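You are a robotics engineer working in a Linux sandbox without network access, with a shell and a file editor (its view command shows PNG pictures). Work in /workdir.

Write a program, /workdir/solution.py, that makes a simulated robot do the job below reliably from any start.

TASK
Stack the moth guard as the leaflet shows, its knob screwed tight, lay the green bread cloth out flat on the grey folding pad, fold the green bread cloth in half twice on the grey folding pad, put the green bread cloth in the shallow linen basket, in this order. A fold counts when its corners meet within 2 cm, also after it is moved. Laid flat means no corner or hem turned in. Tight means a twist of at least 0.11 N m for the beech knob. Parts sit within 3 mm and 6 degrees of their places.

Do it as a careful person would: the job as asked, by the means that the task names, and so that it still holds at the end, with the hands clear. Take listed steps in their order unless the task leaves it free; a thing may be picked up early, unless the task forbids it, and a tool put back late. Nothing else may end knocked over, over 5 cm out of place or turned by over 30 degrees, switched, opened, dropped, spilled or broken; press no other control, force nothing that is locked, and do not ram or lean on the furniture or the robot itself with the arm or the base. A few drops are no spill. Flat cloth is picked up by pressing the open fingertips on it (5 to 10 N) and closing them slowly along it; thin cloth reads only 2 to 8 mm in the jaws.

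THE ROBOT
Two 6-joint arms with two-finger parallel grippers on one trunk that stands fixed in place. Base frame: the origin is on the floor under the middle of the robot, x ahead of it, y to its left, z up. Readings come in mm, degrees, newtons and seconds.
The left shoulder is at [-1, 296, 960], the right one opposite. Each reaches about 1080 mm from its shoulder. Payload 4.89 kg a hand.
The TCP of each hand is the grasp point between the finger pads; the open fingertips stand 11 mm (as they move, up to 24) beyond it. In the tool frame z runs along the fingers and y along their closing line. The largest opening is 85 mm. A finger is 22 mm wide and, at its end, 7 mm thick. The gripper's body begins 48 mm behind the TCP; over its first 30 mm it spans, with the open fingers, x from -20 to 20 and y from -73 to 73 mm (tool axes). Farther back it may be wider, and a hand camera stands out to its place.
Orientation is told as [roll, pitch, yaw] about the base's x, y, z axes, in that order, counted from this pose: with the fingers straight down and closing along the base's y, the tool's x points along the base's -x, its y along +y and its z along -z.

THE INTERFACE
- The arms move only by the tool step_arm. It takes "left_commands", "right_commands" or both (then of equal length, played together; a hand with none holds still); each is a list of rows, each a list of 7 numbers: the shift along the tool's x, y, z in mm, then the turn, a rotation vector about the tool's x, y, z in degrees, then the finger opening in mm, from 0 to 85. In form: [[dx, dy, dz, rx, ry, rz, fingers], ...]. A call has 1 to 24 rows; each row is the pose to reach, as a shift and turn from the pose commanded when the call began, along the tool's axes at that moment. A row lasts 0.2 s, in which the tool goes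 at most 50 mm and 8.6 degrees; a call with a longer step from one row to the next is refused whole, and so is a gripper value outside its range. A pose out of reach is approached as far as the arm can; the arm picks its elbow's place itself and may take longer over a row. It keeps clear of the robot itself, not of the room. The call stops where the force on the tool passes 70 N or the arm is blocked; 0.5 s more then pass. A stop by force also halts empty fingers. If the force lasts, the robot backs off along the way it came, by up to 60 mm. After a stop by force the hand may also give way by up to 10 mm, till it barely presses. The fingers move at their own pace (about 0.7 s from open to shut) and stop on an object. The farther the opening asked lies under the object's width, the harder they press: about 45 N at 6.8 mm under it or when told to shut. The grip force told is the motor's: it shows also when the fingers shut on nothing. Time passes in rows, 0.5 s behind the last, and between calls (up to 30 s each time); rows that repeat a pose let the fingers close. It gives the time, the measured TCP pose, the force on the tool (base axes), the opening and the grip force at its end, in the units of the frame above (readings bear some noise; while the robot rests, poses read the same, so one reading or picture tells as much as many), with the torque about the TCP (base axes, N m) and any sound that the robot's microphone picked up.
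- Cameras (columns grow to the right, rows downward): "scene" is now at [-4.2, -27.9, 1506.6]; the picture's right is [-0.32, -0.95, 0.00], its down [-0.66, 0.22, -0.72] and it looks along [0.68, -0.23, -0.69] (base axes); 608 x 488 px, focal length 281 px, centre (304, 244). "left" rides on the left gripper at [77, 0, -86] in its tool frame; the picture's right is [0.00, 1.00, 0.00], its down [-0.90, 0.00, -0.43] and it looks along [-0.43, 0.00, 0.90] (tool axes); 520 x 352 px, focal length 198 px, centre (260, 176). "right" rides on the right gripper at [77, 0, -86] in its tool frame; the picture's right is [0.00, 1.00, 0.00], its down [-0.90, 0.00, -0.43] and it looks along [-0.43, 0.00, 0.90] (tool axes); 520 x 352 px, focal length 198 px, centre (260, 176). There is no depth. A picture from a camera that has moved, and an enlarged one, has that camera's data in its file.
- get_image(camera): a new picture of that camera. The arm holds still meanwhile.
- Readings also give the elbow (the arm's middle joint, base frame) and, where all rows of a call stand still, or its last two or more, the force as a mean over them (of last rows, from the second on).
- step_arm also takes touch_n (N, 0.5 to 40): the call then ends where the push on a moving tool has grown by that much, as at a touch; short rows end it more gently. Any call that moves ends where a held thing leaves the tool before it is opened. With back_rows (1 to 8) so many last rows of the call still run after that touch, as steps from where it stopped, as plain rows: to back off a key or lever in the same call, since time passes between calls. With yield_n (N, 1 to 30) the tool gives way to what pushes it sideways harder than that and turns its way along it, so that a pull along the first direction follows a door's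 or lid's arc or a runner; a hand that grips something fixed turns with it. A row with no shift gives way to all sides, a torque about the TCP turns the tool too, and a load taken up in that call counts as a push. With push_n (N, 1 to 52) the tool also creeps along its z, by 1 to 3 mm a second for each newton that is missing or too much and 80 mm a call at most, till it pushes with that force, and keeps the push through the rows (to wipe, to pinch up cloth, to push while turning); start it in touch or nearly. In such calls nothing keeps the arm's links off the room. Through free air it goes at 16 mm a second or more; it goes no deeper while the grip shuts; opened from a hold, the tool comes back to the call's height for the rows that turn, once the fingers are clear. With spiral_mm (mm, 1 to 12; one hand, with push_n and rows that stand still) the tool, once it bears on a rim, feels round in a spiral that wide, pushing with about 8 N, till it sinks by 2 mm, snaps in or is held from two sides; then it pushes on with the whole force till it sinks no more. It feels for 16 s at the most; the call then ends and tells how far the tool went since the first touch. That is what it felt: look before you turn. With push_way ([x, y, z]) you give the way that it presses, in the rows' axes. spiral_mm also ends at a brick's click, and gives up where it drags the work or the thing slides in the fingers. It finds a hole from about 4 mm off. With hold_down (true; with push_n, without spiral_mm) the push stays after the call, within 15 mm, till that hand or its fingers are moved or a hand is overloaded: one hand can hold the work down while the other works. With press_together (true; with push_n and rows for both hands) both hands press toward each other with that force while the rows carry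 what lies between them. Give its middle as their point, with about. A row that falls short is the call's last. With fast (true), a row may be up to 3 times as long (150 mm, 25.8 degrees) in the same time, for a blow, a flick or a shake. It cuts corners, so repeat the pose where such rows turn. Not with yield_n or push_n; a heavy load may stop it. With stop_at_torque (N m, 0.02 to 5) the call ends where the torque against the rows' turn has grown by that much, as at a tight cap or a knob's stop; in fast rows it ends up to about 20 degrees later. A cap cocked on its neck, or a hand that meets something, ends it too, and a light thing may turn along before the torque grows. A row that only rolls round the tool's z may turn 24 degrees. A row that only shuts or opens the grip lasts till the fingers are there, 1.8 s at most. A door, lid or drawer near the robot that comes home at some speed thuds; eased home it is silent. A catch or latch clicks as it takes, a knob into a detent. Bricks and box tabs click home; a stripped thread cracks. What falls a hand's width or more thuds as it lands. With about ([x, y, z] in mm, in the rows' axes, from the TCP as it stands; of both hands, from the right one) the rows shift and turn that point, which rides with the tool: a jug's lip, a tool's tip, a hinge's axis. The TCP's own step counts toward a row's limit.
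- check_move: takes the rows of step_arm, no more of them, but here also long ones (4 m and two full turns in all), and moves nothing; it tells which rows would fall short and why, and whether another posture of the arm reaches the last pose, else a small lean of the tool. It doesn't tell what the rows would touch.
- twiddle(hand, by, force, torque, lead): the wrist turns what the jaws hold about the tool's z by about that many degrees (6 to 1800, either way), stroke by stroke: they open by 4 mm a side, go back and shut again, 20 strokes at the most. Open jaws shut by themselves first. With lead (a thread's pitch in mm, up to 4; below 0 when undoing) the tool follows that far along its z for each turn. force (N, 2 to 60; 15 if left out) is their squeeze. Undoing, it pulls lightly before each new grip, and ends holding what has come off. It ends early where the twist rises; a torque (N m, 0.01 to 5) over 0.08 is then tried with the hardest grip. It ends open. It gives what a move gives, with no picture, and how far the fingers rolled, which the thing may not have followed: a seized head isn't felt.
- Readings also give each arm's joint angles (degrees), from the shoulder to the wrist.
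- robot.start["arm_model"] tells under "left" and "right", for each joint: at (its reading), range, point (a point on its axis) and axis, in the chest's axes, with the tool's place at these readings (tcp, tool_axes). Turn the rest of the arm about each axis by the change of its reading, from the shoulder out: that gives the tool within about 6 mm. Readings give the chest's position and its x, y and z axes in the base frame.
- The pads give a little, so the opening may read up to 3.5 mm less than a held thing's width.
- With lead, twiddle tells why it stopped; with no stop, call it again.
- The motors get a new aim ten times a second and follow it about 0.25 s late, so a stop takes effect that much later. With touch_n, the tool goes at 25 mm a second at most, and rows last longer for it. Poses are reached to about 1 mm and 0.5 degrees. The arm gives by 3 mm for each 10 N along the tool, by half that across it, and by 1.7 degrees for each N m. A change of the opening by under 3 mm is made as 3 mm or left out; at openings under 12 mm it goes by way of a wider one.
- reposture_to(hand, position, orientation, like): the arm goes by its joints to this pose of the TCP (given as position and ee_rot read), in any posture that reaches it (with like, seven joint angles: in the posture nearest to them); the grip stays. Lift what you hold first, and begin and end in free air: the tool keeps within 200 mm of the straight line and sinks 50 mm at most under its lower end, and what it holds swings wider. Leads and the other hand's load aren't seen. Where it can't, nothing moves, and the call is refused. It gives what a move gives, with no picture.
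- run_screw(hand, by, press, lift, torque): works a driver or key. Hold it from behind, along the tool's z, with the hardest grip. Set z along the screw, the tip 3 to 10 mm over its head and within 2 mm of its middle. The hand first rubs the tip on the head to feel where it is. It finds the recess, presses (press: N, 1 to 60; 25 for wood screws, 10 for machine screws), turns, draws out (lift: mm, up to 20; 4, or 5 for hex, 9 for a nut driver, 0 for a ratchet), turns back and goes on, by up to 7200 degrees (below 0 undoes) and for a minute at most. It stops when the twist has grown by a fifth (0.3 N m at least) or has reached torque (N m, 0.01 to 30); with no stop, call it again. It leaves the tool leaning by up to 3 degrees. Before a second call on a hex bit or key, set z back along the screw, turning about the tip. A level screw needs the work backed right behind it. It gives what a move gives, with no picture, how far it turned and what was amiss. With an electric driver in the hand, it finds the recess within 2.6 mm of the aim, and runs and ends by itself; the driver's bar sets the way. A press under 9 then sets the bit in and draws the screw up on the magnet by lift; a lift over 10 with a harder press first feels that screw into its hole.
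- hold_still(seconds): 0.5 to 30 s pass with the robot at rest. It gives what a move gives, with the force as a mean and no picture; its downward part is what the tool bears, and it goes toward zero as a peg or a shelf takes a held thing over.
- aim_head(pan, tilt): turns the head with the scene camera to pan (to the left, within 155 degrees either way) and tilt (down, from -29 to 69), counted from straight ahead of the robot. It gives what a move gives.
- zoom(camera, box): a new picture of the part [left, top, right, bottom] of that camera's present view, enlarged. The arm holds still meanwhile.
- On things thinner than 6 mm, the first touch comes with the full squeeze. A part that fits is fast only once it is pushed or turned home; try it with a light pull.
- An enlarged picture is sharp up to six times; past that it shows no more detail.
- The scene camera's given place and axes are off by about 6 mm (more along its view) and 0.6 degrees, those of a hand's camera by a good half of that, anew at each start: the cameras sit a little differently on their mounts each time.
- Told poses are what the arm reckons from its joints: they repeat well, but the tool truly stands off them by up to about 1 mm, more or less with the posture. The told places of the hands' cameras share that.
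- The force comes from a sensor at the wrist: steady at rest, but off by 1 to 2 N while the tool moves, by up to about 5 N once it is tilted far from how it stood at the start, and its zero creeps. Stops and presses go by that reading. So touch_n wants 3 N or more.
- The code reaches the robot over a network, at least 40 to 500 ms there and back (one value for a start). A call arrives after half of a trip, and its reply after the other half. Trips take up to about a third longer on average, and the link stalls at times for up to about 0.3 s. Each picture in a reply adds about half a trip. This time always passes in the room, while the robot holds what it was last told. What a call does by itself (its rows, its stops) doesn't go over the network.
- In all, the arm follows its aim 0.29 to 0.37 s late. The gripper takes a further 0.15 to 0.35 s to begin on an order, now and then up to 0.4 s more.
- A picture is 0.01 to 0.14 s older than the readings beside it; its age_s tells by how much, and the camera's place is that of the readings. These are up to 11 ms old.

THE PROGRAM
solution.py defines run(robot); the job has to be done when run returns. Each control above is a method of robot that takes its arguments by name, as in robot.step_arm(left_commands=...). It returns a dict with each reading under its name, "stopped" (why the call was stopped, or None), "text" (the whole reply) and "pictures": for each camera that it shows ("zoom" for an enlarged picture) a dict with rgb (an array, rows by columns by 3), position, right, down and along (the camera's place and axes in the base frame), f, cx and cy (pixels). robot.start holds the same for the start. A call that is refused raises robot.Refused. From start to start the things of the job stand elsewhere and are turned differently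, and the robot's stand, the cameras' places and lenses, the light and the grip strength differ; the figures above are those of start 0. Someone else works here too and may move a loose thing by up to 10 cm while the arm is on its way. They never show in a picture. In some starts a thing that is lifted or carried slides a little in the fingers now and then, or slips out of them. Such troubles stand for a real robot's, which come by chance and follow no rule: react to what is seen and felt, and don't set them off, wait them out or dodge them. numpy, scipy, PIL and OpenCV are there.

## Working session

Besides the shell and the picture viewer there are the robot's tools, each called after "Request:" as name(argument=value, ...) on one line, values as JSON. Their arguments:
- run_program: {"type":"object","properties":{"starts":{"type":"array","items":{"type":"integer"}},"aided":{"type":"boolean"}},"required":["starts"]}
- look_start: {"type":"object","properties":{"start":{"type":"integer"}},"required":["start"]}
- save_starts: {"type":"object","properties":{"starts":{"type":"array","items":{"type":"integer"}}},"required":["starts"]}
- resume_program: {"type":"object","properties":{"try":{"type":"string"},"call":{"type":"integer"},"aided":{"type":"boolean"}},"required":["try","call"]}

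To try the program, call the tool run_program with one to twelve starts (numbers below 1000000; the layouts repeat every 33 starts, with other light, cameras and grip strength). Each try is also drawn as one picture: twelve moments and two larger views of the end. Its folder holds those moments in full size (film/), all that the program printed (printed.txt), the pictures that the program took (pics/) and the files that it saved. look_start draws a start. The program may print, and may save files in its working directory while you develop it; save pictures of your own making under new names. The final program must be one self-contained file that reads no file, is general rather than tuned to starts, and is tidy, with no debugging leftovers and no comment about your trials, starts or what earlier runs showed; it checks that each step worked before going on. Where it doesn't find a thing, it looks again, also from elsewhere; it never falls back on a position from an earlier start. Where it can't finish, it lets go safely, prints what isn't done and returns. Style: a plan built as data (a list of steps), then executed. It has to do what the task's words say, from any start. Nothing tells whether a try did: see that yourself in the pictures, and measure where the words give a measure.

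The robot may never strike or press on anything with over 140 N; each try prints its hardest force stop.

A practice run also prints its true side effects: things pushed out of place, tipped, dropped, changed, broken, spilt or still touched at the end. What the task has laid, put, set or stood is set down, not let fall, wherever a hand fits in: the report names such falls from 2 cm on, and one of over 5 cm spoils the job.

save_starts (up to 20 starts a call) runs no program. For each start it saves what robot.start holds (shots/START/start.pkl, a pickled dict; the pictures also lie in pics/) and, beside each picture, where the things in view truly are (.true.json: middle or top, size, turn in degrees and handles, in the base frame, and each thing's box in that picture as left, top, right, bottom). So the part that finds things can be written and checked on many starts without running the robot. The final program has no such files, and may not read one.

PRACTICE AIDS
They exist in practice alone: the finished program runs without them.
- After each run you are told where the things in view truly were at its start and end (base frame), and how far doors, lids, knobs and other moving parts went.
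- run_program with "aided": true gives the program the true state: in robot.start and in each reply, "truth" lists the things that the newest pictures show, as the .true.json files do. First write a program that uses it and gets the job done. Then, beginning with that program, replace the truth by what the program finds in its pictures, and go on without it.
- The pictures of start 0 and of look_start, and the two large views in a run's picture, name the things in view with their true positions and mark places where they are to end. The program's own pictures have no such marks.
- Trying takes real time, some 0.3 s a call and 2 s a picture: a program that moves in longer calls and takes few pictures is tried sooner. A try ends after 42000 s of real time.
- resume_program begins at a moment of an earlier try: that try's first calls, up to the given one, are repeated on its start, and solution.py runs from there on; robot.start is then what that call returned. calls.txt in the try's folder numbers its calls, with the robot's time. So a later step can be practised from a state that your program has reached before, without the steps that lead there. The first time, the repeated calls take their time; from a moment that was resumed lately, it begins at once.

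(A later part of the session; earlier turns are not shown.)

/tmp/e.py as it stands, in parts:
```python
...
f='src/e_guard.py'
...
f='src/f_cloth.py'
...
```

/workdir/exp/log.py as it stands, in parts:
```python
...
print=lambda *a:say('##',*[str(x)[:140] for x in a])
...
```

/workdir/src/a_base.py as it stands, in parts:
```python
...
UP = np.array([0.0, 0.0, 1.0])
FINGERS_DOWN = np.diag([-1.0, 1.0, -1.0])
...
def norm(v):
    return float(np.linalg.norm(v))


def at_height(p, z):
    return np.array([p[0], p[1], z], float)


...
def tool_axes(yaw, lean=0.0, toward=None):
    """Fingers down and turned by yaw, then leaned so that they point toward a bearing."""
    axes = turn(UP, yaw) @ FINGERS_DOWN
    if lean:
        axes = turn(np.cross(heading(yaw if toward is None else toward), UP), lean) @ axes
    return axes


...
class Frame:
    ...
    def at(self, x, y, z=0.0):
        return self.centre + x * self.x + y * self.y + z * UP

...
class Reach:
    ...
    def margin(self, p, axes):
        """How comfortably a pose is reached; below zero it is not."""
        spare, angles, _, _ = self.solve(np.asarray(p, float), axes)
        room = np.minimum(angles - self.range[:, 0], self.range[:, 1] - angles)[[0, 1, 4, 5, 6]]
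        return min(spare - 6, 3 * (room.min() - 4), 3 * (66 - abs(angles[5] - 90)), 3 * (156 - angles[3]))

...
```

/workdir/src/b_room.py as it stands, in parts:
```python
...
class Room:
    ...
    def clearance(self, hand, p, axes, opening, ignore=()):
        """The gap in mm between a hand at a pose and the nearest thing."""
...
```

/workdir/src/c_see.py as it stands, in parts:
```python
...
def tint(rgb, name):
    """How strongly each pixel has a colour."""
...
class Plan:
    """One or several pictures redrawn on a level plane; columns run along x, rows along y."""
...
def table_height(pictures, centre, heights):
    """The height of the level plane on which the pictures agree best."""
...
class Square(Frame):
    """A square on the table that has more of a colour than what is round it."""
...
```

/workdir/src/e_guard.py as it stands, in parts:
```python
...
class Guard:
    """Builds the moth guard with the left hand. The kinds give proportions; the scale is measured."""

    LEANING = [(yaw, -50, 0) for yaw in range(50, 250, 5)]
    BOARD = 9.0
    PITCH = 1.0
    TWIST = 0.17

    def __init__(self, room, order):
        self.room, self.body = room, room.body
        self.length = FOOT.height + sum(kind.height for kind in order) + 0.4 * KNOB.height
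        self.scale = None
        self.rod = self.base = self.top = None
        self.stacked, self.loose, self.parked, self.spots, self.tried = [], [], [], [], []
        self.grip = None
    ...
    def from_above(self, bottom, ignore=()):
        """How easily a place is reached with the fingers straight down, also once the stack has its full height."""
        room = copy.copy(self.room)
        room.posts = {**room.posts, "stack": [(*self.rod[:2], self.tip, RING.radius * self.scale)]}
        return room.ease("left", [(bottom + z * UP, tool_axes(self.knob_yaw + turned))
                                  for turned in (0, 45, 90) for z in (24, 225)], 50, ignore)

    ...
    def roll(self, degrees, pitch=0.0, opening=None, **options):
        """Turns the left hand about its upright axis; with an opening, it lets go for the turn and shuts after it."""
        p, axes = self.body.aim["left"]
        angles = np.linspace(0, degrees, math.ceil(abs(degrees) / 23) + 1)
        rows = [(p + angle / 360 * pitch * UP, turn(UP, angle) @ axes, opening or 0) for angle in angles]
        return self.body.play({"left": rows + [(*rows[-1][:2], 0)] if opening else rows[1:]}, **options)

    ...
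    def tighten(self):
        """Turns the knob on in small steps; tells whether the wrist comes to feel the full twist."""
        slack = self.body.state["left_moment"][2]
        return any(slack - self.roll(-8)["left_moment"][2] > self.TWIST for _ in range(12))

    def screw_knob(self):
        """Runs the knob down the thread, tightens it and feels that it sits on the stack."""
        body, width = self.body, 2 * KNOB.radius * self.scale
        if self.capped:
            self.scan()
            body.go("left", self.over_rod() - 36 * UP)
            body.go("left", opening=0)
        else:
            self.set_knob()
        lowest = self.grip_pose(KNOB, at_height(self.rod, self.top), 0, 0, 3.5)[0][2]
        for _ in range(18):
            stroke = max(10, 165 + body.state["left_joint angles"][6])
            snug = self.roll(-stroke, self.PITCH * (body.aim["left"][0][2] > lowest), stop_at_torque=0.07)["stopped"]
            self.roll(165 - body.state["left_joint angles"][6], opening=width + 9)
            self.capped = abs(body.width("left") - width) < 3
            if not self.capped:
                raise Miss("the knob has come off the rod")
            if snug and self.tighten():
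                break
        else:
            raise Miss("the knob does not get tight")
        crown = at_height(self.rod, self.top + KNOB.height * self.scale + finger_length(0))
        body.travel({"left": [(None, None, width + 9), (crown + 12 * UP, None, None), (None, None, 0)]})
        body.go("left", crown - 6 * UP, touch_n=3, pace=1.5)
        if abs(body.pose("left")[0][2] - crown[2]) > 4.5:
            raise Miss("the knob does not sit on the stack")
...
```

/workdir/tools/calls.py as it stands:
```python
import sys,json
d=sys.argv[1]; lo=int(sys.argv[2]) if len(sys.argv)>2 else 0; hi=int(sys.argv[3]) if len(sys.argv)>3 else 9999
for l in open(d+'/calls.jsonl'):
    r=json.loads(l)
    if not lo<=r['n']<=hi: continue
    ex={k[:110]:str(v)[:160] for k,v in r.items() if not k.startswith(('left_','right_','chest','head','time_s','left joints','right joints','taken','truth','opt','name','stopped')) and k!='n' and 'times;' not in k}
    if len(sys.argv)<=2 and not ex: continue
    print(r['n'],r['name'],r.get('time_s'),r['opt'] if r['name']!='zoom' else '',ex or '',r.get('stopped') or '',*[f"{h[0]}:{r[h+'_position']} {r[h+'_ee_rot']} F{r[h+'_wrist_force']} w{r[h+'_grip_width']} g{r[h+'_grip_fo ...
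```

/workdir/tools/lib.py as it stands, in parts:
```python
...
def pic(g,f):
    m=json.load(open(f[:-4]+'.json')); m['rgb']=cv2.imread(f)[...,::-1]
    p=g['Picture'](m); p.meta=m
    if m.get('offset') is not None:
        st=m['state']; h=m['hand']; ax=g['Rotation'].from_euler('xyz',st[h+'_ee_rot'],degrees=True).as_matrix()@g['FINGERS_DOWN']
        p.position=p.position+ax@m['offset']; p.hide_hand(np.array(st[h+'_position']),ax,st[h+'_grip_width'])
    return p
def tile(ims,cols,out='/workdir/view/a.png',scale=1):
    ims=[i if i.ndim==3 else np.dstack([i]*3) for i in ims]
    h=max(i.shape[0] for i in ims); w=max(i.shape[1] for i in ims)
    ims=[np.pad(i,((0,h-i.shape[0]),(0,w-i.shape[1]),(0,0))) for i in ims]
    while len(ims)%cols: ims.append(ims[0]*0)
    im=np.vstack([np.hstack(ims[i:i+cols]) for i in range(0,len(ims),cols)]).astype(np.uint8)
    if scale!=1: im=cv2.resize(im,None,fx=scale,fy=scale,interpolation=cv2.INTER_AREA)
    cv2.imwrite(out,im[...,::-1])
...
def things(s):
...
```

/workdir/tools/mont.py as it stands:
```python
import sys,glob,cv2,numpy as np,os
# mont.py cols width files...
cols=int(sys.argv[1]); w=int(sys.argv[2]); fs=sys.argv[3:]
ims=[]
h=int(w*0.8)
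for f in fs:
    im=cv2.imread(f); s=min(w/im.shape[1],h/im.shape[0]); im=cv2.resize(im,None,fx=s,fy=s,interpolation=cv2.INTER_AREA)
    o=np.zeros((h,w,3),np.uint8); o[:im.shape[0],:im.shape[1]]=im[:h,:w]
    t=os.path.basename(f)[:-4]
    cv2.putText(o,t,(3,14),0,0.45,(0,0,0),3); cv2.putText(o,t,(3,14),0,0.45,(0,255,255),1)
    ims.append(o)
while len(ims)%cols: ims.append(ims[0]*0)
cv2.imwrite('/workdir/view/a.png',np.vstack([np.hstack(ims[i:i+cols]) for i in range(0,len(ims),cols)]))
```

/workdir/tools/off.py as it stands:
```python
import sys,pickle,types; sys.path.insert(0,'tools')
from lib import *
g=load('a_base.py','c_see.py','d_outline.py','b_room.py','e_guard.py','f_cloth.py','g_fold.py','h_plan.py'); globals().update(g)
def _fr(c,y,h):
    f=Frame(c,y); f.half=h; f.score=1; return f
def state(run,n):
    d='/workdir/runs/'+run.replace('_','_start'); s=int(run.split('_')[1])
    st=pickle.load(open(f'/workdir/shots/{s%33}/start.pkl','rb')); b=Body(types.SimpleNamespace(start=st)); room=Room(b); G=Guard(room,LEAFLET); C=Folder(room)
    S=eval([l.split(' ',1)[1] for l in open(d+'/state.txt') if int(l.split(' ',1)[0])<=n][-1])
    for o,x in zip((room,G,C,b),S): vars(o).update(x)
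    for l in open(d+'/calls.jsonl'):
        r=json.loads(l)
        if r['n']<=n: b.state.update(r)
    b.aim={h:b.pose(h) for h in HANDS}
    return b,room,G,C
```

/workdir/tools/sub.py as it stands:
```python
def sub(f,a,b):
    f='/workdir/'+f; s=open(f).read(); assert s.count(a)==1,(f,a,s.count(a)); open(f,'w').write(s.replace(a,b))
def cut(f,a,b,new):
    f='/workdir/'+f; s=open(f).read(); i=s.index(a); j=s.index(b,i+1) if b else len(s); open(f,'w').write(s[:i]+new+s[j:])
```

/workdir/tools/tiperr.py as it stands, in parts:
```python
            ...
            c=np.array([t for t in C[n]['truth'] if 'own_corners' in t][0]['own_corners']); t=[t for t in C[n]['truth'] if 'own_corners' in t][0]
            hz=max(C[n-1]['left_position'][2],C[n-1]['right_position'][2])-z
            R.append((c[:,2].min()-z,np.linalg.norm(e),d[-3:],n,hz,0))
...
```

```bash
cd /workdir && cat src/c_see.py
```

```text
# ---------------------------------------------------------------- seeing

PAD_EDGE_BIAS = np.array([-0.3, 0.0, -1.4])


def log_colours(rgb, blur=0.7):
    """Brightness, green over red and green over blue, all as logarithms."""
    logs = np.log(cv2.GaussianBlur(rgb.astype(np.float32), (0, 0), blur) + 6)
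    return logs.mean(-1), logs[..., 1] - logs[..., 0], logs[..., 1] - logs[..., 2]


def disc(radius):
    return cv2.getStructuringElement(cv2.MORPH_ELLIPSE, (2 * int(radius) + 1,) * 2)


def opened(mask, radius):
    return cv2.morphologyEx(mask.astype(np.uint8), cv2.MORPH_OPEN, disc(radius)) > 0


def closed(mask, radius):
    return cv2.morphologyEx(mask.astype(np.uint8), cv2.MORPH_CLOSE, disc(radius)) > 0


def largest(mask):
    labels, count = ndimage.label(mask)
    return labels == 1 + np.argmax(np.bincount(labels.ravel())[1:]) if count else mask


def sample(image, pixels):
    return ndimage.map_coordinates(image, [pixels[..., 1], pixels[..., 0]], order=1, mode="nearest")


def left_of(v):
    return np.stack([-v[..., 1], v[..., 0]], -1)


def blurred(image, sigma):
    return cv2.GaussianBlur(np.asarray(image, np.float32), (0, 0), sigma)


def slopes(image, sigma):
    """The steps of an image along its columns and rows, scaled so that an edge gives its height."""
    down, across = np.gradient(blurred(image, sigma))
    return 2.5 * sigma * across, 2.5 * sigma * down


def tint(rgb, name):
    """How strongly each pixel has a colour."""
    light, over_red, over_blue = log_colours(rgb)
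    return {"red": -over_red + 0.6 * np.minimum(over_blue, 0), "purple": -over_blue - 0.4 * np.maximum(over_red, 0),
            "yellow": over_blue - over_red / 2, "brown": over_blue / 2 - over_red, "grey": 2 * over_red - over_blue - light,
            "green": np.minimum(over_red + 0.45 * over_blue, 2 * over_blue + 0.45 * over_red + 0.1),
            "slate": -np.log(blurred(rgb.max(-1), 0.7) + 6)}[name]


class Plan:
    """One or several pictures redrawn on a level plane; columns run along x, rows along y."""

    def __init__(self, pictures, centre, half, cell=1.0):
        self.origin, self.z, self.cell = np.array(centre[:2], float) - half, centre[2], cell
        steps = np.arange(0, 2 * half + cell / 2, cell)
        self.xy = np.stack(np.meshgrid(steps, steps), -1) + self.origin
        colours, weights = [], []
        for picture in pictures if isinstance(pictures, list) else [pictures]:
            pixels = picture.pixel(np.dstack([self.xy, np.full(self.xy.shape[:2], self.z)])).astype(np.float32)
            coarse = 0.4 * cell * picture.f / norm(picture.position - centre)
            rgb = cv2.GaussianBlur(picture.rgb, (0, 0), coarse) if coarse > 0.6 else picture.rgb
            depth = cv2.distanceTransform(np.pad(picture.free, 1).astype(np.uint8), cv2.DIST_L2, 3)[1:-1, 1:-1]
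            colours.append(cv2.remap(rgb, pixels, None, cv2.INTER_CUBIC, borderMode=cv2.BORDER_REPLICATE))
            weights.append(cv2.remap(depth, pixels, None, cv2.INTER_NEAREST)[..., None].astype(float) ** 8 + 1e-3)
        self.rgb = np.rint(sum(c * w for c, w in zip(colours, weights)) / sum(weights)).astype(np.uint8)
        self.seen = sum(weights)[..., 0] > 0.1

    def point(self, row, column):
        return np.array([*(self.origin + self.cell * np.array([column, row])), self.z])


def table_height(pictures, centre, heights):
    """The height of the level plane on which the pictures agree best."""
    scores = []
    for z in heights:
        plans = [Plan(picture, at_height(centre, z), 480, 5.0) for picture in pictures]
        edges = []
        for plan in plans:
            steps = np.dstack([s for channel in log_colours(plan.rgb) for s in slopes(channel, 1.5)])
            inside = ndimage.binary_erosion(plan.seen, iterations=4)[..., None]
            edges.append(inside * steps / (np.linalg.norm(steps, axis=-1, keepdims=True) + 0.15))
        scores.append(sum((a * b).sum() for k, a in enumerate(edges) for b in edges[:k]))
    return float(heights[np.argmax(scores)])


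class Square(Frame):
    """A square on the table that has more of a colour than what is round it."""

    def __init__(self, picture, near, within, sides, colour):
        plan = Plan(picture, near, within + 0.72 * sides[1], 3.0)
        image, size = tint(plan.rgb, colour), len(plan.rgb)
        inside = ndimage.binary_erosion(plan.seen, iterations=3).astype(np.float32)
        allowed = np.linalg.norm(plan.xy - near[:2], axis=-1) < within
        self.score = -1.0
        for yaw in np.arange(-45, 45, 1.0):
            spin = cv2.getRotationMatrix2D(((size - 1) / 2,) * 2, yaw, 1)
            dx, dy = slopes(cv2.warpAffine(image, spin, (size, size), borderMode=cv2.BORDER_REPLICATE), 1.0)
            weight = cv2.warpAffine(inside, spin, (size, size)) / (np.hypot(dx, dy) + 0.15)
            for half in range(int(sides[0] / 6), int(sides[1] / 6) + 1):
                ends, flanks = cv2.blur(dx * weight, (1, 2 * half + 1)), cv2.blur(dy * weight, (2 * half + 1, 1))
                score = (np.roll(ends, half, 1) - np.roll(ends, -half, 1)
                         + np.roll(flanks, half, 0) - np.roll(flanks, -half, 0)) * allowed / 4
                row, column = np.unravel_index(np.argmax(score), score.shape)
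                if score[row, column] > self.score:
                    self.score, self.yaw, self.half = float(score[row, column]), yaw, 3.0 * half
                    self.centre = plan.point(*(cv2.invertAffineTransform(spin) @ [column, row, 1])[::-1])
        super().__init__(self.centre, self.yaw)


def edge_field(plan):
    """The directions of all edges as complex numbers of twice their angle, whichever side is the brighter."""
    steps = [dx + 1j * dy for dx, dy in (slopes(channel, 1.1) for channel in log_colours(plan.rgb))]
    return sum(s * s for s in steps) / (sum(np.abs(s) ** 2 for s in steps) + 0.07 ** 2)


def agreement(plan, field, kernel):
    field = field * ndimage.binary_erosion(plan.seen, iterations=2)
    return sum(cv2.filter2D(part(field).astype(np.float32), -1, part(kernel).astype(np.float32))
               for part in (np.real, np.imag))


def round_things(picture, near, within, cell, radii, colour):
    """Circles on a level plane as (score, centre, radius), the plainest first; any edge counts without a colour."""
    plan = Plan(picture, near, within + radii[1] + 4 * cell, cell)
    if colour:
        dx, dy = slopes(tint(plan.rgb, colour), 1.3)
        field, order = -(dx + 1j * dy) / (np.hypot(dx, dy) + 0.1), 1
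    else:
        field, order = edge_field(plan), 2
    sizes, scores = np.arange(radii[0], radii[1] + 0.01, 0.7 * cell), []
    for radius in sizes / cell:
        span = np.arange(-int(radius) - 2, int(radius) + 3)
        offset = span + 1j * span[:, None]
        rim = np.maximum(0, 1 - np.abs(np.abs(offset) - radius))
        scores.append(agreement(plan, field, rim / rim.sum() * np.exp(1j * order * np.angle(offset))))
    best, which = np.max(scores, 0), np.argmax(scores, 0)
    peaks = (best == ndimage.maximum_filter(best, int(2.4 * radii[0] / cell) | 1)) & (best > 0.2)
    found = []
    for row, column in np.argwhere(peaks & (np.linalg.norm(plan.xy - near[:2], axis=-1) < within)):
        fine = [(a - c) / (2 * (a - 2 * b + c) - 1e-9)
                for a, b, c in (best[row - 1:row + 2, column], best[row, column - 1:column + 2])]
        found.append((float(best[row, column]), plan.point(row + fine[0], column + fine[1]), sizes[which[row, column]]))
    return sorted(found, key=lambda circle: -circle[0])


def turned_thing(picture, near, profile, tipped):
    """Fits the outline of a turned piece with a profile of (height, radius) that stands upright or, less likely, lies
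    tipped by an angle; gives the score, its middle and its axis."""
    plan, sight = Plan(picture, near, 42, 0.5), (near - picture.position) / (near - picture.position)[2]
    field, fits = edge_field(plan), []
    upright = [(np.eye(3), size) for size in np.arange(0.97, 1.16, 0.03)]
    for lie, size in upright + [(turn(heading(way), tipped), 1.03) for way in range(0, 360, 8)]:
        axis, spokes = lie @ UP, np.array([lie @ heading(way) for way in range(0, 360, 12)])
        rims = size * np.array([height * axis + radius * spokes for height, radius in profile])
        rims = np.rint((rims - rims[..., 2:] * sight)[..., :2] / plan.cell).astype(np.int32) + 48
        shape = np.zeros((97, 97), np.uint8)
        for pair in zip(rims, rims[1:]):
            cv2.fillConvexPoly(shape, cv2.convexHull(np.vstack(pair)), 1)
        if axis @ sight > 0.6:
            cv2.fillConvexPoly(shape, cv2.convexHull(rims[-1]), 2)
        dx, dy = slopes(shape, 1.0)
        score = agreement(plan, field, (dx + 1j * dy) ** 2 / (dx ** 2 + dy ** 2).sum()) + 0.1 * axis[2]
        fits.append((float(score.max()), plan.point(*np.unravel_index(np.argmax(score), score.shape)), axis))
    return max(fits, key=lambda fit: fit[0])


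def camera_offset(views):
    """How far a hand's camera sits off its told place, in tool axes, from the edges of the dark finger pads."""
    edges = []
    for picture, (p, axes), width in views:
        light, tip = log_colours(picture.rgb)[0], finger_length(width)
        marks = []
        for side in (1, -1):
            y = side * width / 2
            marks += [((x, y, tip), (0, -side, 0)) for x in np.linspace(-10, 10, 12)]
            marks += [((-11, y, tip - back), (0, -side, 0)) for back in np.linspace(2, 22, 12)]
            marks += [((11, y + side * out, tip), (0, 0, 1.3)) for out in np.linspace(0.5, 5, 10)]
        points, outward = np.array(marks).transpose(1, 0, 2)
        edges.append((picture, light, axes, p + points @ axes.T, outward @ axes.T))
    best = np.zeros(3)
    for span, count in ((14.0, 29), (1.5, 16)):
        steps = np.linspace(-span, span, count)
        offsets = best + np.stack(np.meshgrid(steps, steps, steps), -1).reshape(-1, 3)
        score = 0
        for picture, light, axes, points, outward in edges:
            moved = points - (offsets @ axes.T)[:, None]
            outside, inside = (np.exp(sample(light, picture.pixel(moved + s * outward))) for s in (0.5, -0.5))
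            score = score + np.tanh((outside - inside) / 70).reshape(len(offsets), 2, -1).mean(2)
        best = offsets[np.argmax(score.min(1) + score.mean(1))]
    return best + PAD_EDGE_BIAS


def upright_rod(pictures, near, heights, radius):
    """Where a thin upright rod stands, from its two edges in pictures from different sides; and how plain it is."""
    steps = np.arange(-14, 14, 0.2)
    places = np.stack(np.meshgrid(steps, steps), -1) + near[:2]
    across, scores = np.arange(-26, 26, 0.1), []
    for picture in pictures:
        sight = near[:2] - picture.position[:2]
        side = np.r_[left_of(unit(sight)), 0]
        pixels = picture.pixel(at_height(near, 0) + across[:, None] * side + np.linspace(*heights, 40)[:, None, None] * UP)
        step = np.linalg.norm([slopes(sample(c, pixels), 2.5)[0] for c in log_colours(picture.rgb)], axis=0)
        edge = (step / (step + 0.2)).mean(0)
        reach = places - picture.position[:2]
        scale = norm(sight) / (reach @ unit(sight))
        edges = [np.interp((reach @ side[:2] + s * radius) * scale, across, edge) for s in (1, -1)]
        beyond = [np.interp((reach @ side[:2] + s * (radius + 1.3)) * scale, across, edge) for s in (1, -1)]
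        scores.append(0.6 * np.min(edges, 0) + 0.4 * np.mean(edges, 0) - 0.6 * np.max(beyond, 0))
    best = np.unravel_index(np.argmax(np.sum(scores, 0)), places.shape[:2])
    return at_height(places[best], near[2]), min(score[best] for score in scores)


def rod_stub(pictures, near):
    """Where the rod stands out of a cedar ring, as the spot that is red in none of the pictures; and how plain it is."""
    plans = [Plan(picture, near, 14, 0.2) for picture in pictures]
    reds = [tint(plan.rgb, "red") for plan in plans]
    grey = np.min([np.clip(np.percentile(red, 60) - red - 0.12, 0, 0.2) for red in reds], 0)
    spot = (blurred(grey, 9) - blurred(grey, 30)) * (np.linalg.norm(plans[0].xy - near[:2], axis=-1) < 12)
    return plans[0].point(*np.unravel_index(np.argmax(spot), spot.shape)), spot.max() / 0.2
```

```bash
cd /workdir && python3 tools/calls.py runs/054_start818 13 22 r | cut -c1-220; ls runs/054_start818 | grep png | head -16 | tr '\n' ' '; cat tools/sub.py; grep -n "def tighten" -A4 src/e_guard.py
```

```text
13 get_image None {'camera': 'right'}  
14 get_image None {'camera': 'scene'}  
15 step_arm 20.1 {}   r:[410.8,-255.2,1127.2] [-0.2,-0.2,-0.1] F[-0.1,-1.0,0.1] w85.2 g0.0
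16 get_image None {'camera': 'right'}  
17 step_arm 22.9 {}   r:[411.0,-495.7,1126.7] [0.0,-0.1,-0.1] F[0.2,0.1,0.8] w85.2 g0.0
18 get_image None {'camera': 'right'}  
19 step_arm 29.0 {}   r:[431.6,-259.2,806.3] [0.0,0.0,-0.1] F[0.4,-0.2,1.1] w0.0 g34.4
20 step_arm 33.6 {'touch_n': 3}   r:[432.3,-259.1,769.7] [0.0,-0.1,-0.1] F[-0.1,-0.6,0.6] w0.0 g34.7
21 step_arm 38.2 {'touch_n': 3}   r:[432.0,-259.3,734.3] [0.0,-0.1,-0.1] F[0.4,-0.4,0.8] w0.0 g34.3
22 step_arm 41.9 {}   r:[439.5,-480.2,1087.9] [0.0,-0.1,0.0] F[-0.6,0.5,-0.1] w85.2 g0.0
film.png p003_l.png p004_r.png p006_l.png p007_r.png p009_l.png p010_r.png p012_l.png p013_r.png p014_s.png p016_r.png p018_r.png p023_s.png p025_r.png p027_r.png p032_s.png def sub(f,a,b):
    f='/workdir/'+f; s=open(f).read(); assert s.count(a)==1,(f,a,s.count(a)); open(f,'w').write(s.replace(a,b))
def cut(f,a,b,new):
    f='/workdir/'+f; s=open(f).read(); i=s.index(a); j=s.index(b,i+1) if b else len(s); open(f,'w').write(s[:i]+new+s[j:])
388:    def tighten(self):
389-        """Turns the knob on in small steps; tells whether the wrist comes to feel the full twist."""
390-        slack = self.body.state["left_moment"][2]
391-        return any(slack - self.roll(-8)["left_moment"][2] > self.TWIST for _ in range(12))
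392-
```

```bash
cd /workdir && python3 - <<'E'
import sys; sys.path.insert(0,'tools')
from sub import *
cut('src/e_guard.py','    def tighten(self):','    def screw_knob','''    def tighten(self, slack):
        """Turns the knob on in small steps; tells whether the wrist comes to feel the full twist beyond its slack reading."""
        return any(self.roll(-6)["left_moment"][2] - slack > self.TWIST for _ in range(14))

''')
sub('src/e_guard.py','TWIST = 0.17','TWIST = 0.2')
sub('src/e_guard.py','''        for _ in range(18):
            stroke''','''        slack = body.state["left_moment"][2]
        for _ in range(18):
            stroke''')
sub('src/e_guard.py','self.tighten()','self.tighten(slack)')
E
grep -n tighten exp/log.py
rm -f view/a.png; python3 tools/mont.py 3 520 runs/054_start818/p014_s.png runs/054_start818/p016_r.png runs/054_start818/p018_r.png
cat > /tmp/t.py <<'E'
import sys; sys.path.insert(0,'tools')
from off import *
d='runs/054_start818/'
P=[pic(g,d+f) for f in('p016_r.png','p018_r.png')]
print([(t['name'],t.get('top',t.get('centre')),t['yaw']) for t in P[0].meta['truth'] if t['name'] in('grey folding pad','shallow linen basket','green bread cloth','moth guard board')])
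near=np.array([540.,-255,740])
z=table_height(P,near,740+np.arange(-130,130,4.0)); print(z)
for zz in (z,740):
    pad=Square(P[0],at_height(near,zz),190,(415,475),'slate'); print(pad.centre,pad.yaw,pad.half,pad.score)
E
python3 /tmp/t.py
```

```text
32:_wrapm(Guard,'tighten',lambda s,r:say('tighten',r,s.body.state['left_moment'][2]))Traceback (most recent call last):
  File "/tmp/t.py", line 5, in <module>
    print([(t['name'],t.get('top',t.get('centre')),t['yaw']) for t in P[0].meta['truth'] if t['name'] in('grey folding pad','shallow linen basket','green bread cloth','moth guard board')])
                                                   ~^^^^^^^
KeyError: 'yaw'
```

View /workdir/view/a.png

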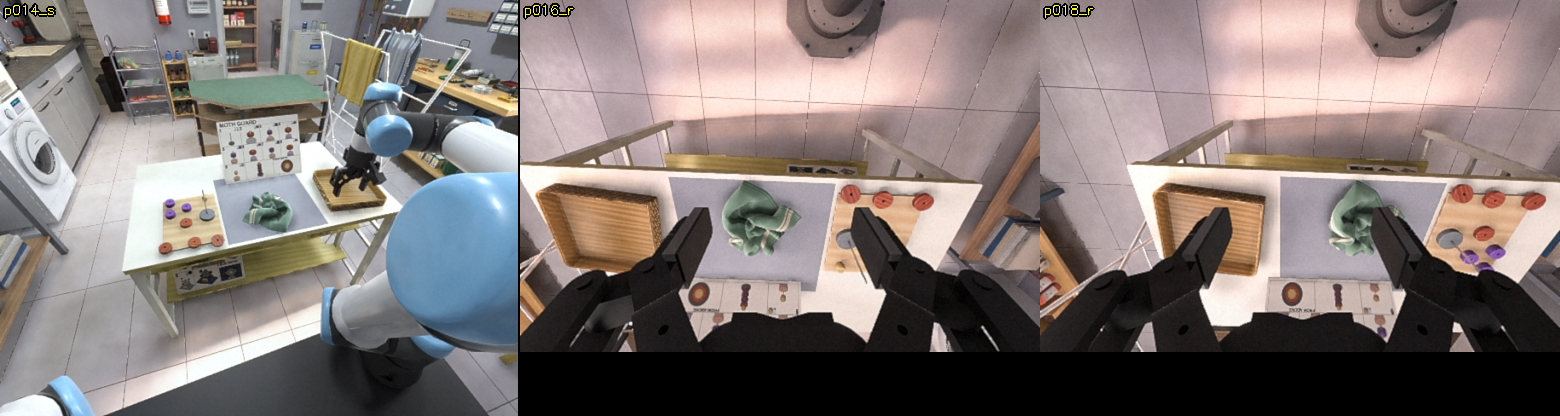

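```bash
cd /workdir && sed -i "s/t\['yaw'\])/t.get('yaw'))/" /tmp/t.py && cat >> /tmp/t.py <<'E'
plan=Plan(P[0],at_height(near,z),190+.72*475,3.0)
im=plan.rgb.copy(); t=tint(im,'slate'); t=np.clip((t-t.min())/np.ptp(t)*600,0,255)
pad=Square(P[0],at_height(near,z),190,(415,475),'slate')
c=np.array([pad.at(a*pad.half,b*pad.half)[:2] for a,b in((1,1),(1,-1),(-1,-1),(-1,1))])
cv2.polylines(im,[np.int32((c-plan.origin)/3)],True,(255,0,0))
tile([im,t],2,scale=1.6)
E
rm -f view/a.png; python3 /tmp/t.py; python3 - <<'E'
import sys; sys.path.insert(0,'/workdir/tools')
from lib import *
T=things(818)
for k in ('grey folding pad','shallow linen basket','moth guard board'): print(T.get(k))
E
```

```text
[('green bread cloth', [707.0, -333.0, 770.0], None)]
754.0
[ 619.83260674 -334.27993173  754.        ] 2.0 213.0 0.25803160667419434
[ 628.93182268 -336.96400874  740.        ] 2.0 219.0 0.25370728969573975
[{'name': 'grey folding pad', 'top': [789.0, -341.0, 748.0], 'size': [440.0, 440.0], 'yaw': -93.0}]
None
[{'name': 'moth guard board', 'centre': [760.0, 11.0, 753.0], 'size': [238.0, 297.0, 9.0], 'yaw': -93.0, 'tilt': 0, 'foot_top_z': [748.0, 757.0], 'box': [374, 145, 511, 253]}]
```

View /workdir/view/a.png

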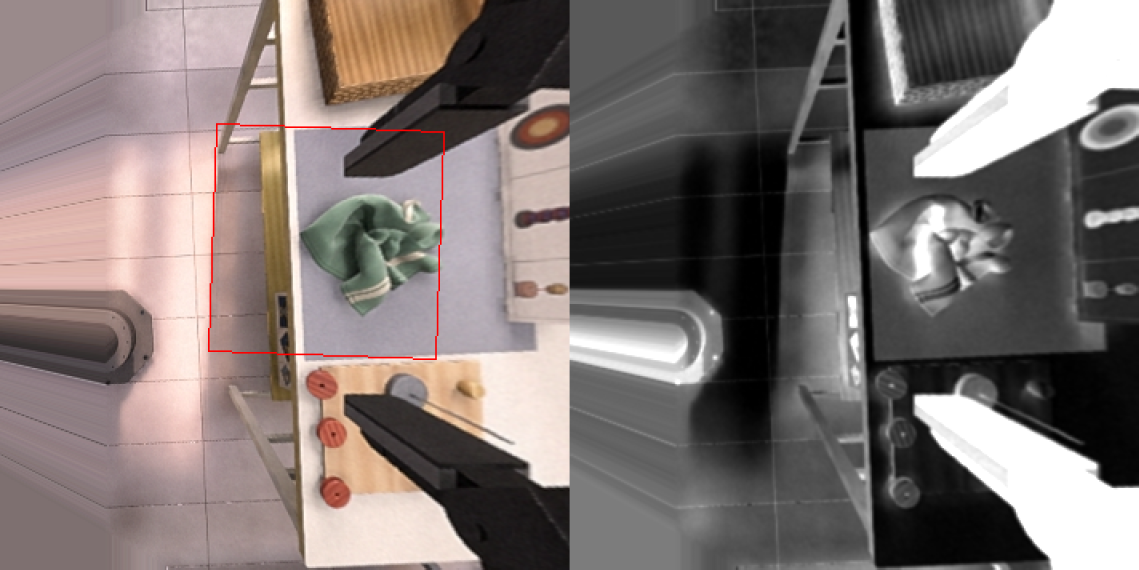

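```bash
cd /workdir && nproc && cat > tools/padtest.py <<'E'
import sys; sys.path.insert(0,'tools')
from off import *
from multiprocessing import Pool
cv2.setNumThreads(1)
def one(d):
    s=int(d.split('start')[1])
    P=[pic(g,d+'/'+f) for f in('p016_r.png','p018_r.png')]
    tp=np.array(P[0].meta['state']['right_position']); near=tp+[50,0,-414]
    T=things(s); b=T['moth guard board'][0] if 'moth guard board' in T else None
    true=np.array(T['grey folding pad'][0]['top']) if 'grey folding pad' in T else None
    z=table_height(P,near,near[2]+np.arange(-130,130,4.0))
    o=[]
    for w in (190,380):
        pad=Square(P[0],at_height(near,z),w,(415,475),'slate'); o.append((pad.centre[:2].round(),round(pad.score,2),pad.half))
    return f"{d[5:]} off {norm((o[1][0]-near[:2])):.0f} s {o[0][1]} {o[1][1]} h {o[1][2]:.0f} "+('DIFF' if norm(o[0][0]-o[1][0])>8 else '')
ds=[os.path.dirname(f) for f in sorted(glob.glob('runs/0[45]*/p016_r.png')) if os.path.exists(f.replace('016','018'))]
with Pool(4) as p: R=p.map(one,ds)
print(len(R)); R.sort(key=lambda r:float(r.split()[5]))
print('\n'.join([r for i,r in enumerate(R) if i<8 or 'DIFF' in r or float(r.split()[2])>170]))
E
timeout 550 python3 tools/padtest.py
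```

```text
2
60
040_start677 off 357 s 0.27 0.29 h 219 DIFF
054_start822 off 93 s 0.31 0.31 h 210 
048_start785 off 28 s 0.33 0.33 h 216 
042_start736 off 94 s 0.34 0.34 h 213 
054_start818 off 326 s 0.26 0.34 h 213 DIFF
042_start747 off 342 s 0.29 0.36 h 213 DIFF
054_start799 off 86 s 0.34 0.36 h 213 
040_start672 off 97 s 0.38 0.37 h 216 
```

```bash
cd /workdir && sed -n 1,45p runs/054_start803/log.txt | cut -c1-190; echo; grep -n "|1[3-7][0-9]|" runs/054_start822/log.txt | cut -c1-200 | head -30; cat exp/log.py | head -60
```

```text
[  46|21|33s] .see_basket True [779.5,-663,786.9] 1.00 126.00 0.66
[  50|22|37s] .offset [-4.2,-3.5,4.3] [4.8,3.3,-4.5]
[  50|22|37s] .grey folding pad [852.7,-298.1,740.9]
[  50|22|37s] .PAD 3.00
[  50|22|37s] .basket [779.5,-663,786.9]
[  57|24|42s] .scan [[0,0]] [804.6,-22.7] r0.74 r0.71 r0.71 r0.70 s0.81 s0.81 s0.81 k0.72 k0.37
[  62|26|47s] look ring [0.3,0.2] tilt 18 3.36
[  74|30|58s] .grasp 9.00 -0.22
[  87|33|67s] shift ring 3.36
[ 100|39|80s] .grasp 0.95 -1.42
[ 109|43|85s] .rod [1.4,-0.3] tip -3.44 tilt 0
[ 137|48|99s] .top 1 31.93 1.09
[ 141|50|102s] .scan [[0,0]] [805.4,-21.3] r0.74 r0.71 r0.70 s0.81 s0.81 s0.81 k0.74 k0.39 k0.38
[ 165|56|115s] .grasp 9.65 -0.50
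[ 174|60|120s] .rod [1.4,0.3] tip -3.44 tilt 0
[ 192|65|133s] .top 2 55.12 1.09
[ 196|67|136s] .scan [[0,0]] [805.4,-21.7] r0.74 r0.71 r0.70 s0.81 s0.81 k0.74 k0.36
[ 200|69|140s] knobfit 0.64 0.31
[ 211|74|153s] .grasp 1.26 -0.07
[ 224|77|163s] shift knob -10.00 72
[ 227|79|166s] knobfit 0.82 0.31
[ 239|84|180s] .grasp 1.56 -0.07
[ 252|87|191s] shift knob 46.00 72
[ 256|89|194s] knobfit 0.85 1.00
[ 267|94|206s] .grasp 1.46 -0.07
[ 278|97|214s] shift knob
[ 282|99|218s] knobfit 0.84 1.00
[ 294|104|231s] .grasp 1.76 -0.07
[ 307|107|242s] shift knob
[ 312|109|247s] knobfit 0.82 1.00
[ 324|114|261s] .grasp 1.56 -0.07
[ 335|117|269s] shift knob
[ 342|120|277s] knobfit 0.32 1.00
[ 346|122|281s] .scan [[-40,-300]] [805.4,-21.7] r0.67 k0.91 k0.54 k0.48 k0.46 k0.44 k0.43 k0.43 k0.43 k0.42 k0.40 k0.38 k0.36
[ 350|124|285s] knobfit 0.82 1.00
[ 361|129|298s] .grasp 1.46 -0.07
[ 372|132|307s] shift knob
[ 377|134|312s] knobfit 0.82 1.00
[ 389|139|325s] .grasp 1.76 0.43
[ 400|142|334s] shift knob
[ 405|144|338s] knobfit 0.83 1.00
[ 415|149|350s] .grasp 1.60 -0.07
[ 426|152|360s] shift knob
[ 430|154|363s] knobfit 0.81 1.00
[ 441|159|376s] .grasp 1.70 -0.07

34:[ 394|135|262s] .grasp 8.99 -2.40
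35:[ 403|139|266s] .rod [0.2,-1.2] tip 1.13 tilt 0
36:[ 420|144|276s] .top 5 107.34 1.13
37:[ 423|146|278s] .scan [[0,0]] [775.2,-23.2] r0.72 s0.80 k0.67 k0.67 k0.52 k0.38
38:[ 427|148|282s] look sule [0.5,0] tilt 0 -176.84
39:[ 445|153|296s] .grasp 9.00 -2.25
40:[ 452|154|299s] STOP step_arm stopped in row 12 (left hand): the held thing left the tool; the commanded pose is now the measured one
41:[ 452|154|299s] ## Could not stack part 6, a lavender capsule: stopped in row 12 (left hand): the held thing left the tool; the commanded pose is now the measu
42:[ 485|160|315s] .scan [[0,0]] [775.2,-23.2] r0.72 k0.76 k0.66 k0.52 k0.51 k0.47 k0.39
43:[ 488|162|319s] .scan [[-40,-300]] [775.2,-23.2] k0.52 k0.47 k0.45 k0.45 k0.43 k0.41 k0.40 k0.39 k0.38 k0.38 k0.37 k0.36
44:[ 491|164|322s] .scan [[60,40]] [775.2,-23.2] r0.72 k0.76 k0.53 k0.51 k0.45 k0.42 k0.39 k0.36
45:[ 494|166|324s] .scan [[-60,200]] [775.2,-23.2] r0.71 k0.69 k0.39 k0.38 k0.38 k0.37 k0.37
46:[ 498|168|329s] .scan [[-40,-480]] [775.2,-23.2] k0.52 k0.51 k0.51 k0.46 k0.45 k0.45 k0.43 k0.42 k0.42 k0.42 k0.41 k0.41 k0.38 k0.38
47:[ 498|168|329s] ## Could not stack part 6, a lavender capsule: no loose lavender capsule is in sight.
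48:[ 509|172|340s] .scan [[0,0]] [775.2,-23.2] r0.73 k0.76 k0.66 k0.53 k0.50 k0.49 k0.39 k0.36
49:[ 512|174|344s] .scan [[-40,-300]] [775.2,-23.2] k0.51 k0.51 k0.49 k0.47 k0.44 k0.44 k0.41 k0.41
50:[ 515|176|347s] .scan [[60,40]] [775.2,-23.2] r0.73 k0.74 k0.53 k0.51 k0.44 k0.40 k0.36
51:[ 518|178|350s] .scan [[-60,200]] [775.2,-23.2] r0.71 k0.69 k0.41 k0.38 k0.37
# ---- dev logging round the real program
import os as _os, traceback as _tb
_START=int(_os.getcwd().split('start')[-1]) if 'start' in _os.getcwd() else -1
print=lambda *a:say('##',*[str(x)[:140] for x in a])
_G={}
def _wrapm(cls,name,after):
    f=getattr(cls,name)
    def g(self,*a,**k):
        r=f(self,*a,**k)
        try: after(self,r,*a)
        except Miss: raise
        except Exception as e: say('logerr',name,repr(e)[:60]) if 'truth' in _G['room'].body.state else None
        return r
    setattr(cls,name,g)
def _near(b,name,p):
    t=truth(b,name)
    return min(t,key=lambda t:norm((np.array(t.get('centre',t.get('top')))-p)[:2])) if t else None
def _cl(self,r,kind,c,*a):
    t=_near(self.body,kind.name,c); e=None if r[0] is None else (r[0]-t['centre'])[:2]
    if e is None or norm(e)>2.5 or t['tilt']>2 or r[1] is not None: say('look',kind.name[-4:],e,'tilt',t['tilt'],r[1])
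def _rod(self,r,*a):
    t=truth(self.body,'moth guard foot')[0]; say('.rod',(self.rod-t['centre'])[:2],'tip',self.tip-t['foot_top_z'][1],'tilt',t['tilt'])
def _scan(self,r,*a): say('.scan',a,self.rod[:2],' '.join(f"{p.kind.name[-4]}{p.score:.2f}" for p in self.loose))
_wrapm(Guard,'close_look',_cl); _wrapm(Guard,'sight_rod',_rod); _wrapm(Guard,'scan',_scan)
_wrapm(Guard,'grasp',lambda s,r,k,*a:say('.grasp',r[2]-s.room.z,s.body.width('left')-2*k.radius*s.scale))
_wrapm(Guard,'shift',lambda s,r,k,b,*a:say('shift',k.name[-4:],*a))
_wrapm(Guard,'stack',lambda s,r,k:say('.top',len(s.stacked),s.top-s.base,s.scale))
def _knob(s,r):
    b=s.body; zoom_at(b,'scene',b.scene,at_height(s.rod,s.top-70),150); say('GUARD done')
    k,f=truth(b,'beech knob')[0],truth(b,'moth guard foot')[0]; say('.knob',k['foot_top_z'][0]-f['foot_top_z'][1],np.array(k['centre'])-f['centre'])
_wrapm(Guard,'screw_knob',_knob)
_wrapm(Guard,'tighten',lambda s,r:say('tighten',r,s.body.state['left_moment'][2]))
def _room(s,r,b): _G['room']=s
_wrapm(Room,'__init__',_room)
def _sv(s,r): say('.offset',*s.body.camera_offset.values()); say('.grey folding pad',s.pad.centre); say('.PAD',s.pad.yaw); say('.basket',s.basket.centre)
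_wrapm(Room,'survey',_sv); _wrapm(Room,'sweep',lambda s,r,*a:say('.SWEEP'))
_wrapm(Room,'see_basket',lambda s,r,*a:say('.see_basket',r,s.basket.centre,s.basket.yaw,s.basket.half,s.basket.score))
_wrapm(Cloth,'feel_edge',lambda s,r:(_G.update(C=s),say('.edge',s.room.pad.local(s.edge.centre),s.edge.yaw-s.room.pad.yaw,s.room.pad.half,list(s.lean.values()))))
def T3(C):
    c=np.array(truth(C.body,'green bread cloth')[0]['own_corners']); return np.c_[C.edge.local(c),c[:,2]-C.room.z]
def snap(s,tag,z=250):
    t=truth(s.body,'green bread cloth')
    if not t: return say(tag)
    t=t[0]; c=np.array(t['own_corners'])
    say(tag,*[f"{h[0]}{np.argmin(np.linalg.norm(c-s.tip(h),axis=1))}/{np.linalg.norm(c-s.tip(h),axis=1).min():.0f}" for h in HANDS if s.body.opening[h]==0])
_wrapm(Spreader,'take_lowest',lambda s,r,*a:snap(s,f'took {s.span():.0f}',350))
_wrapm(Spreader,'stretch',lambda s,r,*a:snap(s,f'str {s.span():.0f}',250))
def _lo(s,r,*a):
    c=np.array(truth(s.body,'green bread cloth')[0]['own_corners']); say('.tip',(r-c[np.argmin(c[:,2])]).round())
_wrapm(Spreader,'sight_lowest',_lo)
def _q(q): return (q.sides.round(),'sk%.0f bl%.0f rg%.0f'%(q.skew,q.blunt.max(),q.ragged))
def _fl(s,r,o):
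    q=Quad(o,s.edge.yaw); t=truth(s.body,'green bread cloth')
    say('FLAT' if r<s.BLUNT else 'open',t[0]['lies_open'] if t else '',*((q.blunt.round(),*(_q(q)+(min(q.hems),) if r>99 else ()),'z',T3(s)[[np.argmin(np.linalg.norm(T3(s)[:,:2]-s.edge.local(c),axis=1)) for c in q.corners],2].round() if t else '') if o.area>90000 else ()))
_wrapm(Spreader,'bluntness',_fl); _wrapm(Spreader,'smooth',lambda s,r,*a:say('smooth'))
_tt=turned_thing
def turned_thing(*a):
    r=_tt(*a); say('knobfit',r[0],r[2][2]); return r
_sc=sheet_length
def sheet_length(*a):
```

```bash
cd /workdir && cat tools/gtr.py; python3 - <<'E'
import json
for l in open('/workdir/runs/054_start822/calls.jsonl'):
    r=json.loads(l)
    if 150<=r['n']<=168 and r.get('truth'):
        print(r['n'],r['name'],r.get('left_position'),[(t['centre'],t['tilt']) for t in r['truth'] if t['name']=='lavender capsule' and abs(t['centre'][0]-775)+abs(t['centre'][1]+23)>12],[k for k in r if 'sound' in k or 'hear' in k])
E
cat > /tmp/t.py <<'E'
import sys; sys.path.insert(0,'tools')
from off import *
b,room,G,C=state('054_803',99)
print(G.rod,G.knob_yaw,G.spots,G.parked)
for spot in G.spots + [room.pad.at(x, y) for x in (-175, -120, -60, 0) for y in (175, 120, 60, 0)]:
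    print(spot.round(),round(G.from_above(spot)),round(G.from_above(spot,['parts'])),round(room.clearance("left", spot + 24 * UP, FINGERS_DOWN, 0) - 22),round(b.reach['left'].margin(spot+24*UP,tool_axes(G.knob_yaw))),round(b.reach['left'].margin(spot+225*UP,tool_axes(G.knob_yaw))))
E
python3 /tmp/t.py;  rm -f view/a.png; python3 tools/mont.py 3 520 runs/054_start822/p160*.png runs/054_start822/p162*.png runs/054_start822/p166*.png runs/054_start803/p067*.png runs/054_start803/p099*.png runs/054_start803/p122*.png
```

```text
import sys,json,numpy as np
# gtr.py run lo hi name : print calls where the nearest thing of that name to the left hand changes
d='runs/'+sys.argv[1].replace('_','_start'); lo,hi=int(sys.argv[2]),int(sys.argv[3]); last=None
f=lambda v:','.join(f'{x:.0f}' for x in np.atleast_1d(v))
for l in open(d+'/calls.jsonl'):
    r=json.loads(l)
    if lo<=r['n']<=hi and 'left_position' in r:
        T=[t for t in r.get('truth') or [] if sys.argv[4] in t['name']]
        if T:
            t=min(T,key=lambda t:np.linalg.norm(np.subtract(t['centre'],r['left_position']))); s=np.r_[t['centre'],t['tilt']]
            if last is None or np.abs(s-last).max()>2 or len(sys.argv)>5: print(r['n'],'L',f(r['left_position']),f(r['left_ee_rot']),'w%.1f'%r['left_grip_width'],'F',f(r['left_wrist_force']),'|',f(s[:3]),'t%.0f'%s[3])
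            last=s
150 step_arm [915.5, 39.9, 826.5] [([917.0, 40.0, 763.0], 0)] []
151 step_arm [915.6, 40.0, 810.3] [([917.0, 40.0, 763.0], 0)] []
152 step_arm [915.4, 39.9, 780.0] [([917.0, 40.0, 763.0], 0)] []
153 step_arm [915.4, 39.8, 780.1] [([917.0, 40.0, 763.0], 0)] []
154 step_arm [802.2, 134.5, 874.5] [([968.0, 197.0, 755.0], 180)] ['heard']
[805.38672326 -21.69765281   0.        ] 44.34669998118582 [array([ 668.38463815, -134.73198344,  741.84590374]), array([760.68852193,  56.52087543, 750.54965349])] [Part(kind=Kind(name='beech knob', colour=None, radius=14.2, height=23.5), centre=array([ 668.7781201 , -132.46068188,  740.9       ]), score=1)]
[ 668. -135.  742.] -10 -10 -3 97 57
[761.  57. 751.] -25 -25 4 131 86
[ 669. -132.  741.] -9 -9 -3 99 58
[ 672. -187.  741.] -28 -28 -34 58 20
[ 675. -247.  741.] -33 -33 -55 12 -24
[ 678. -307.  741.] -69 -69 -56 -35 -69
[ 724. -130.  741.] -25 -25 -43 59 20
[ 727. -185.  741.] -33 -33 -54 20 -17
[ 730. -244.  741.] -59 -59 -55 -24 -59
[ 733. -304.  741.] -103 -103 -55 -70 -103
[ 784. -126.  741.] -27 -27 -51 13 -23
[ 786. -181.  741.] -58 -58 -54 -24 -58
[ 790. -241.  741.] -99 -99 -55 -66 -99
[ 793. -301.  741.] -141 -141 -54 -109 -141
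[ 844. -123.  741.] -68 -68 -38 -34 -68
[ 846. -178.  741.] -102 -102 -41 -69 -102
[ 850. -238.  741.] -141 -141 -54 -109 -141
[ 853. -298.  741.] -181 -181 -54 -151 -181
```

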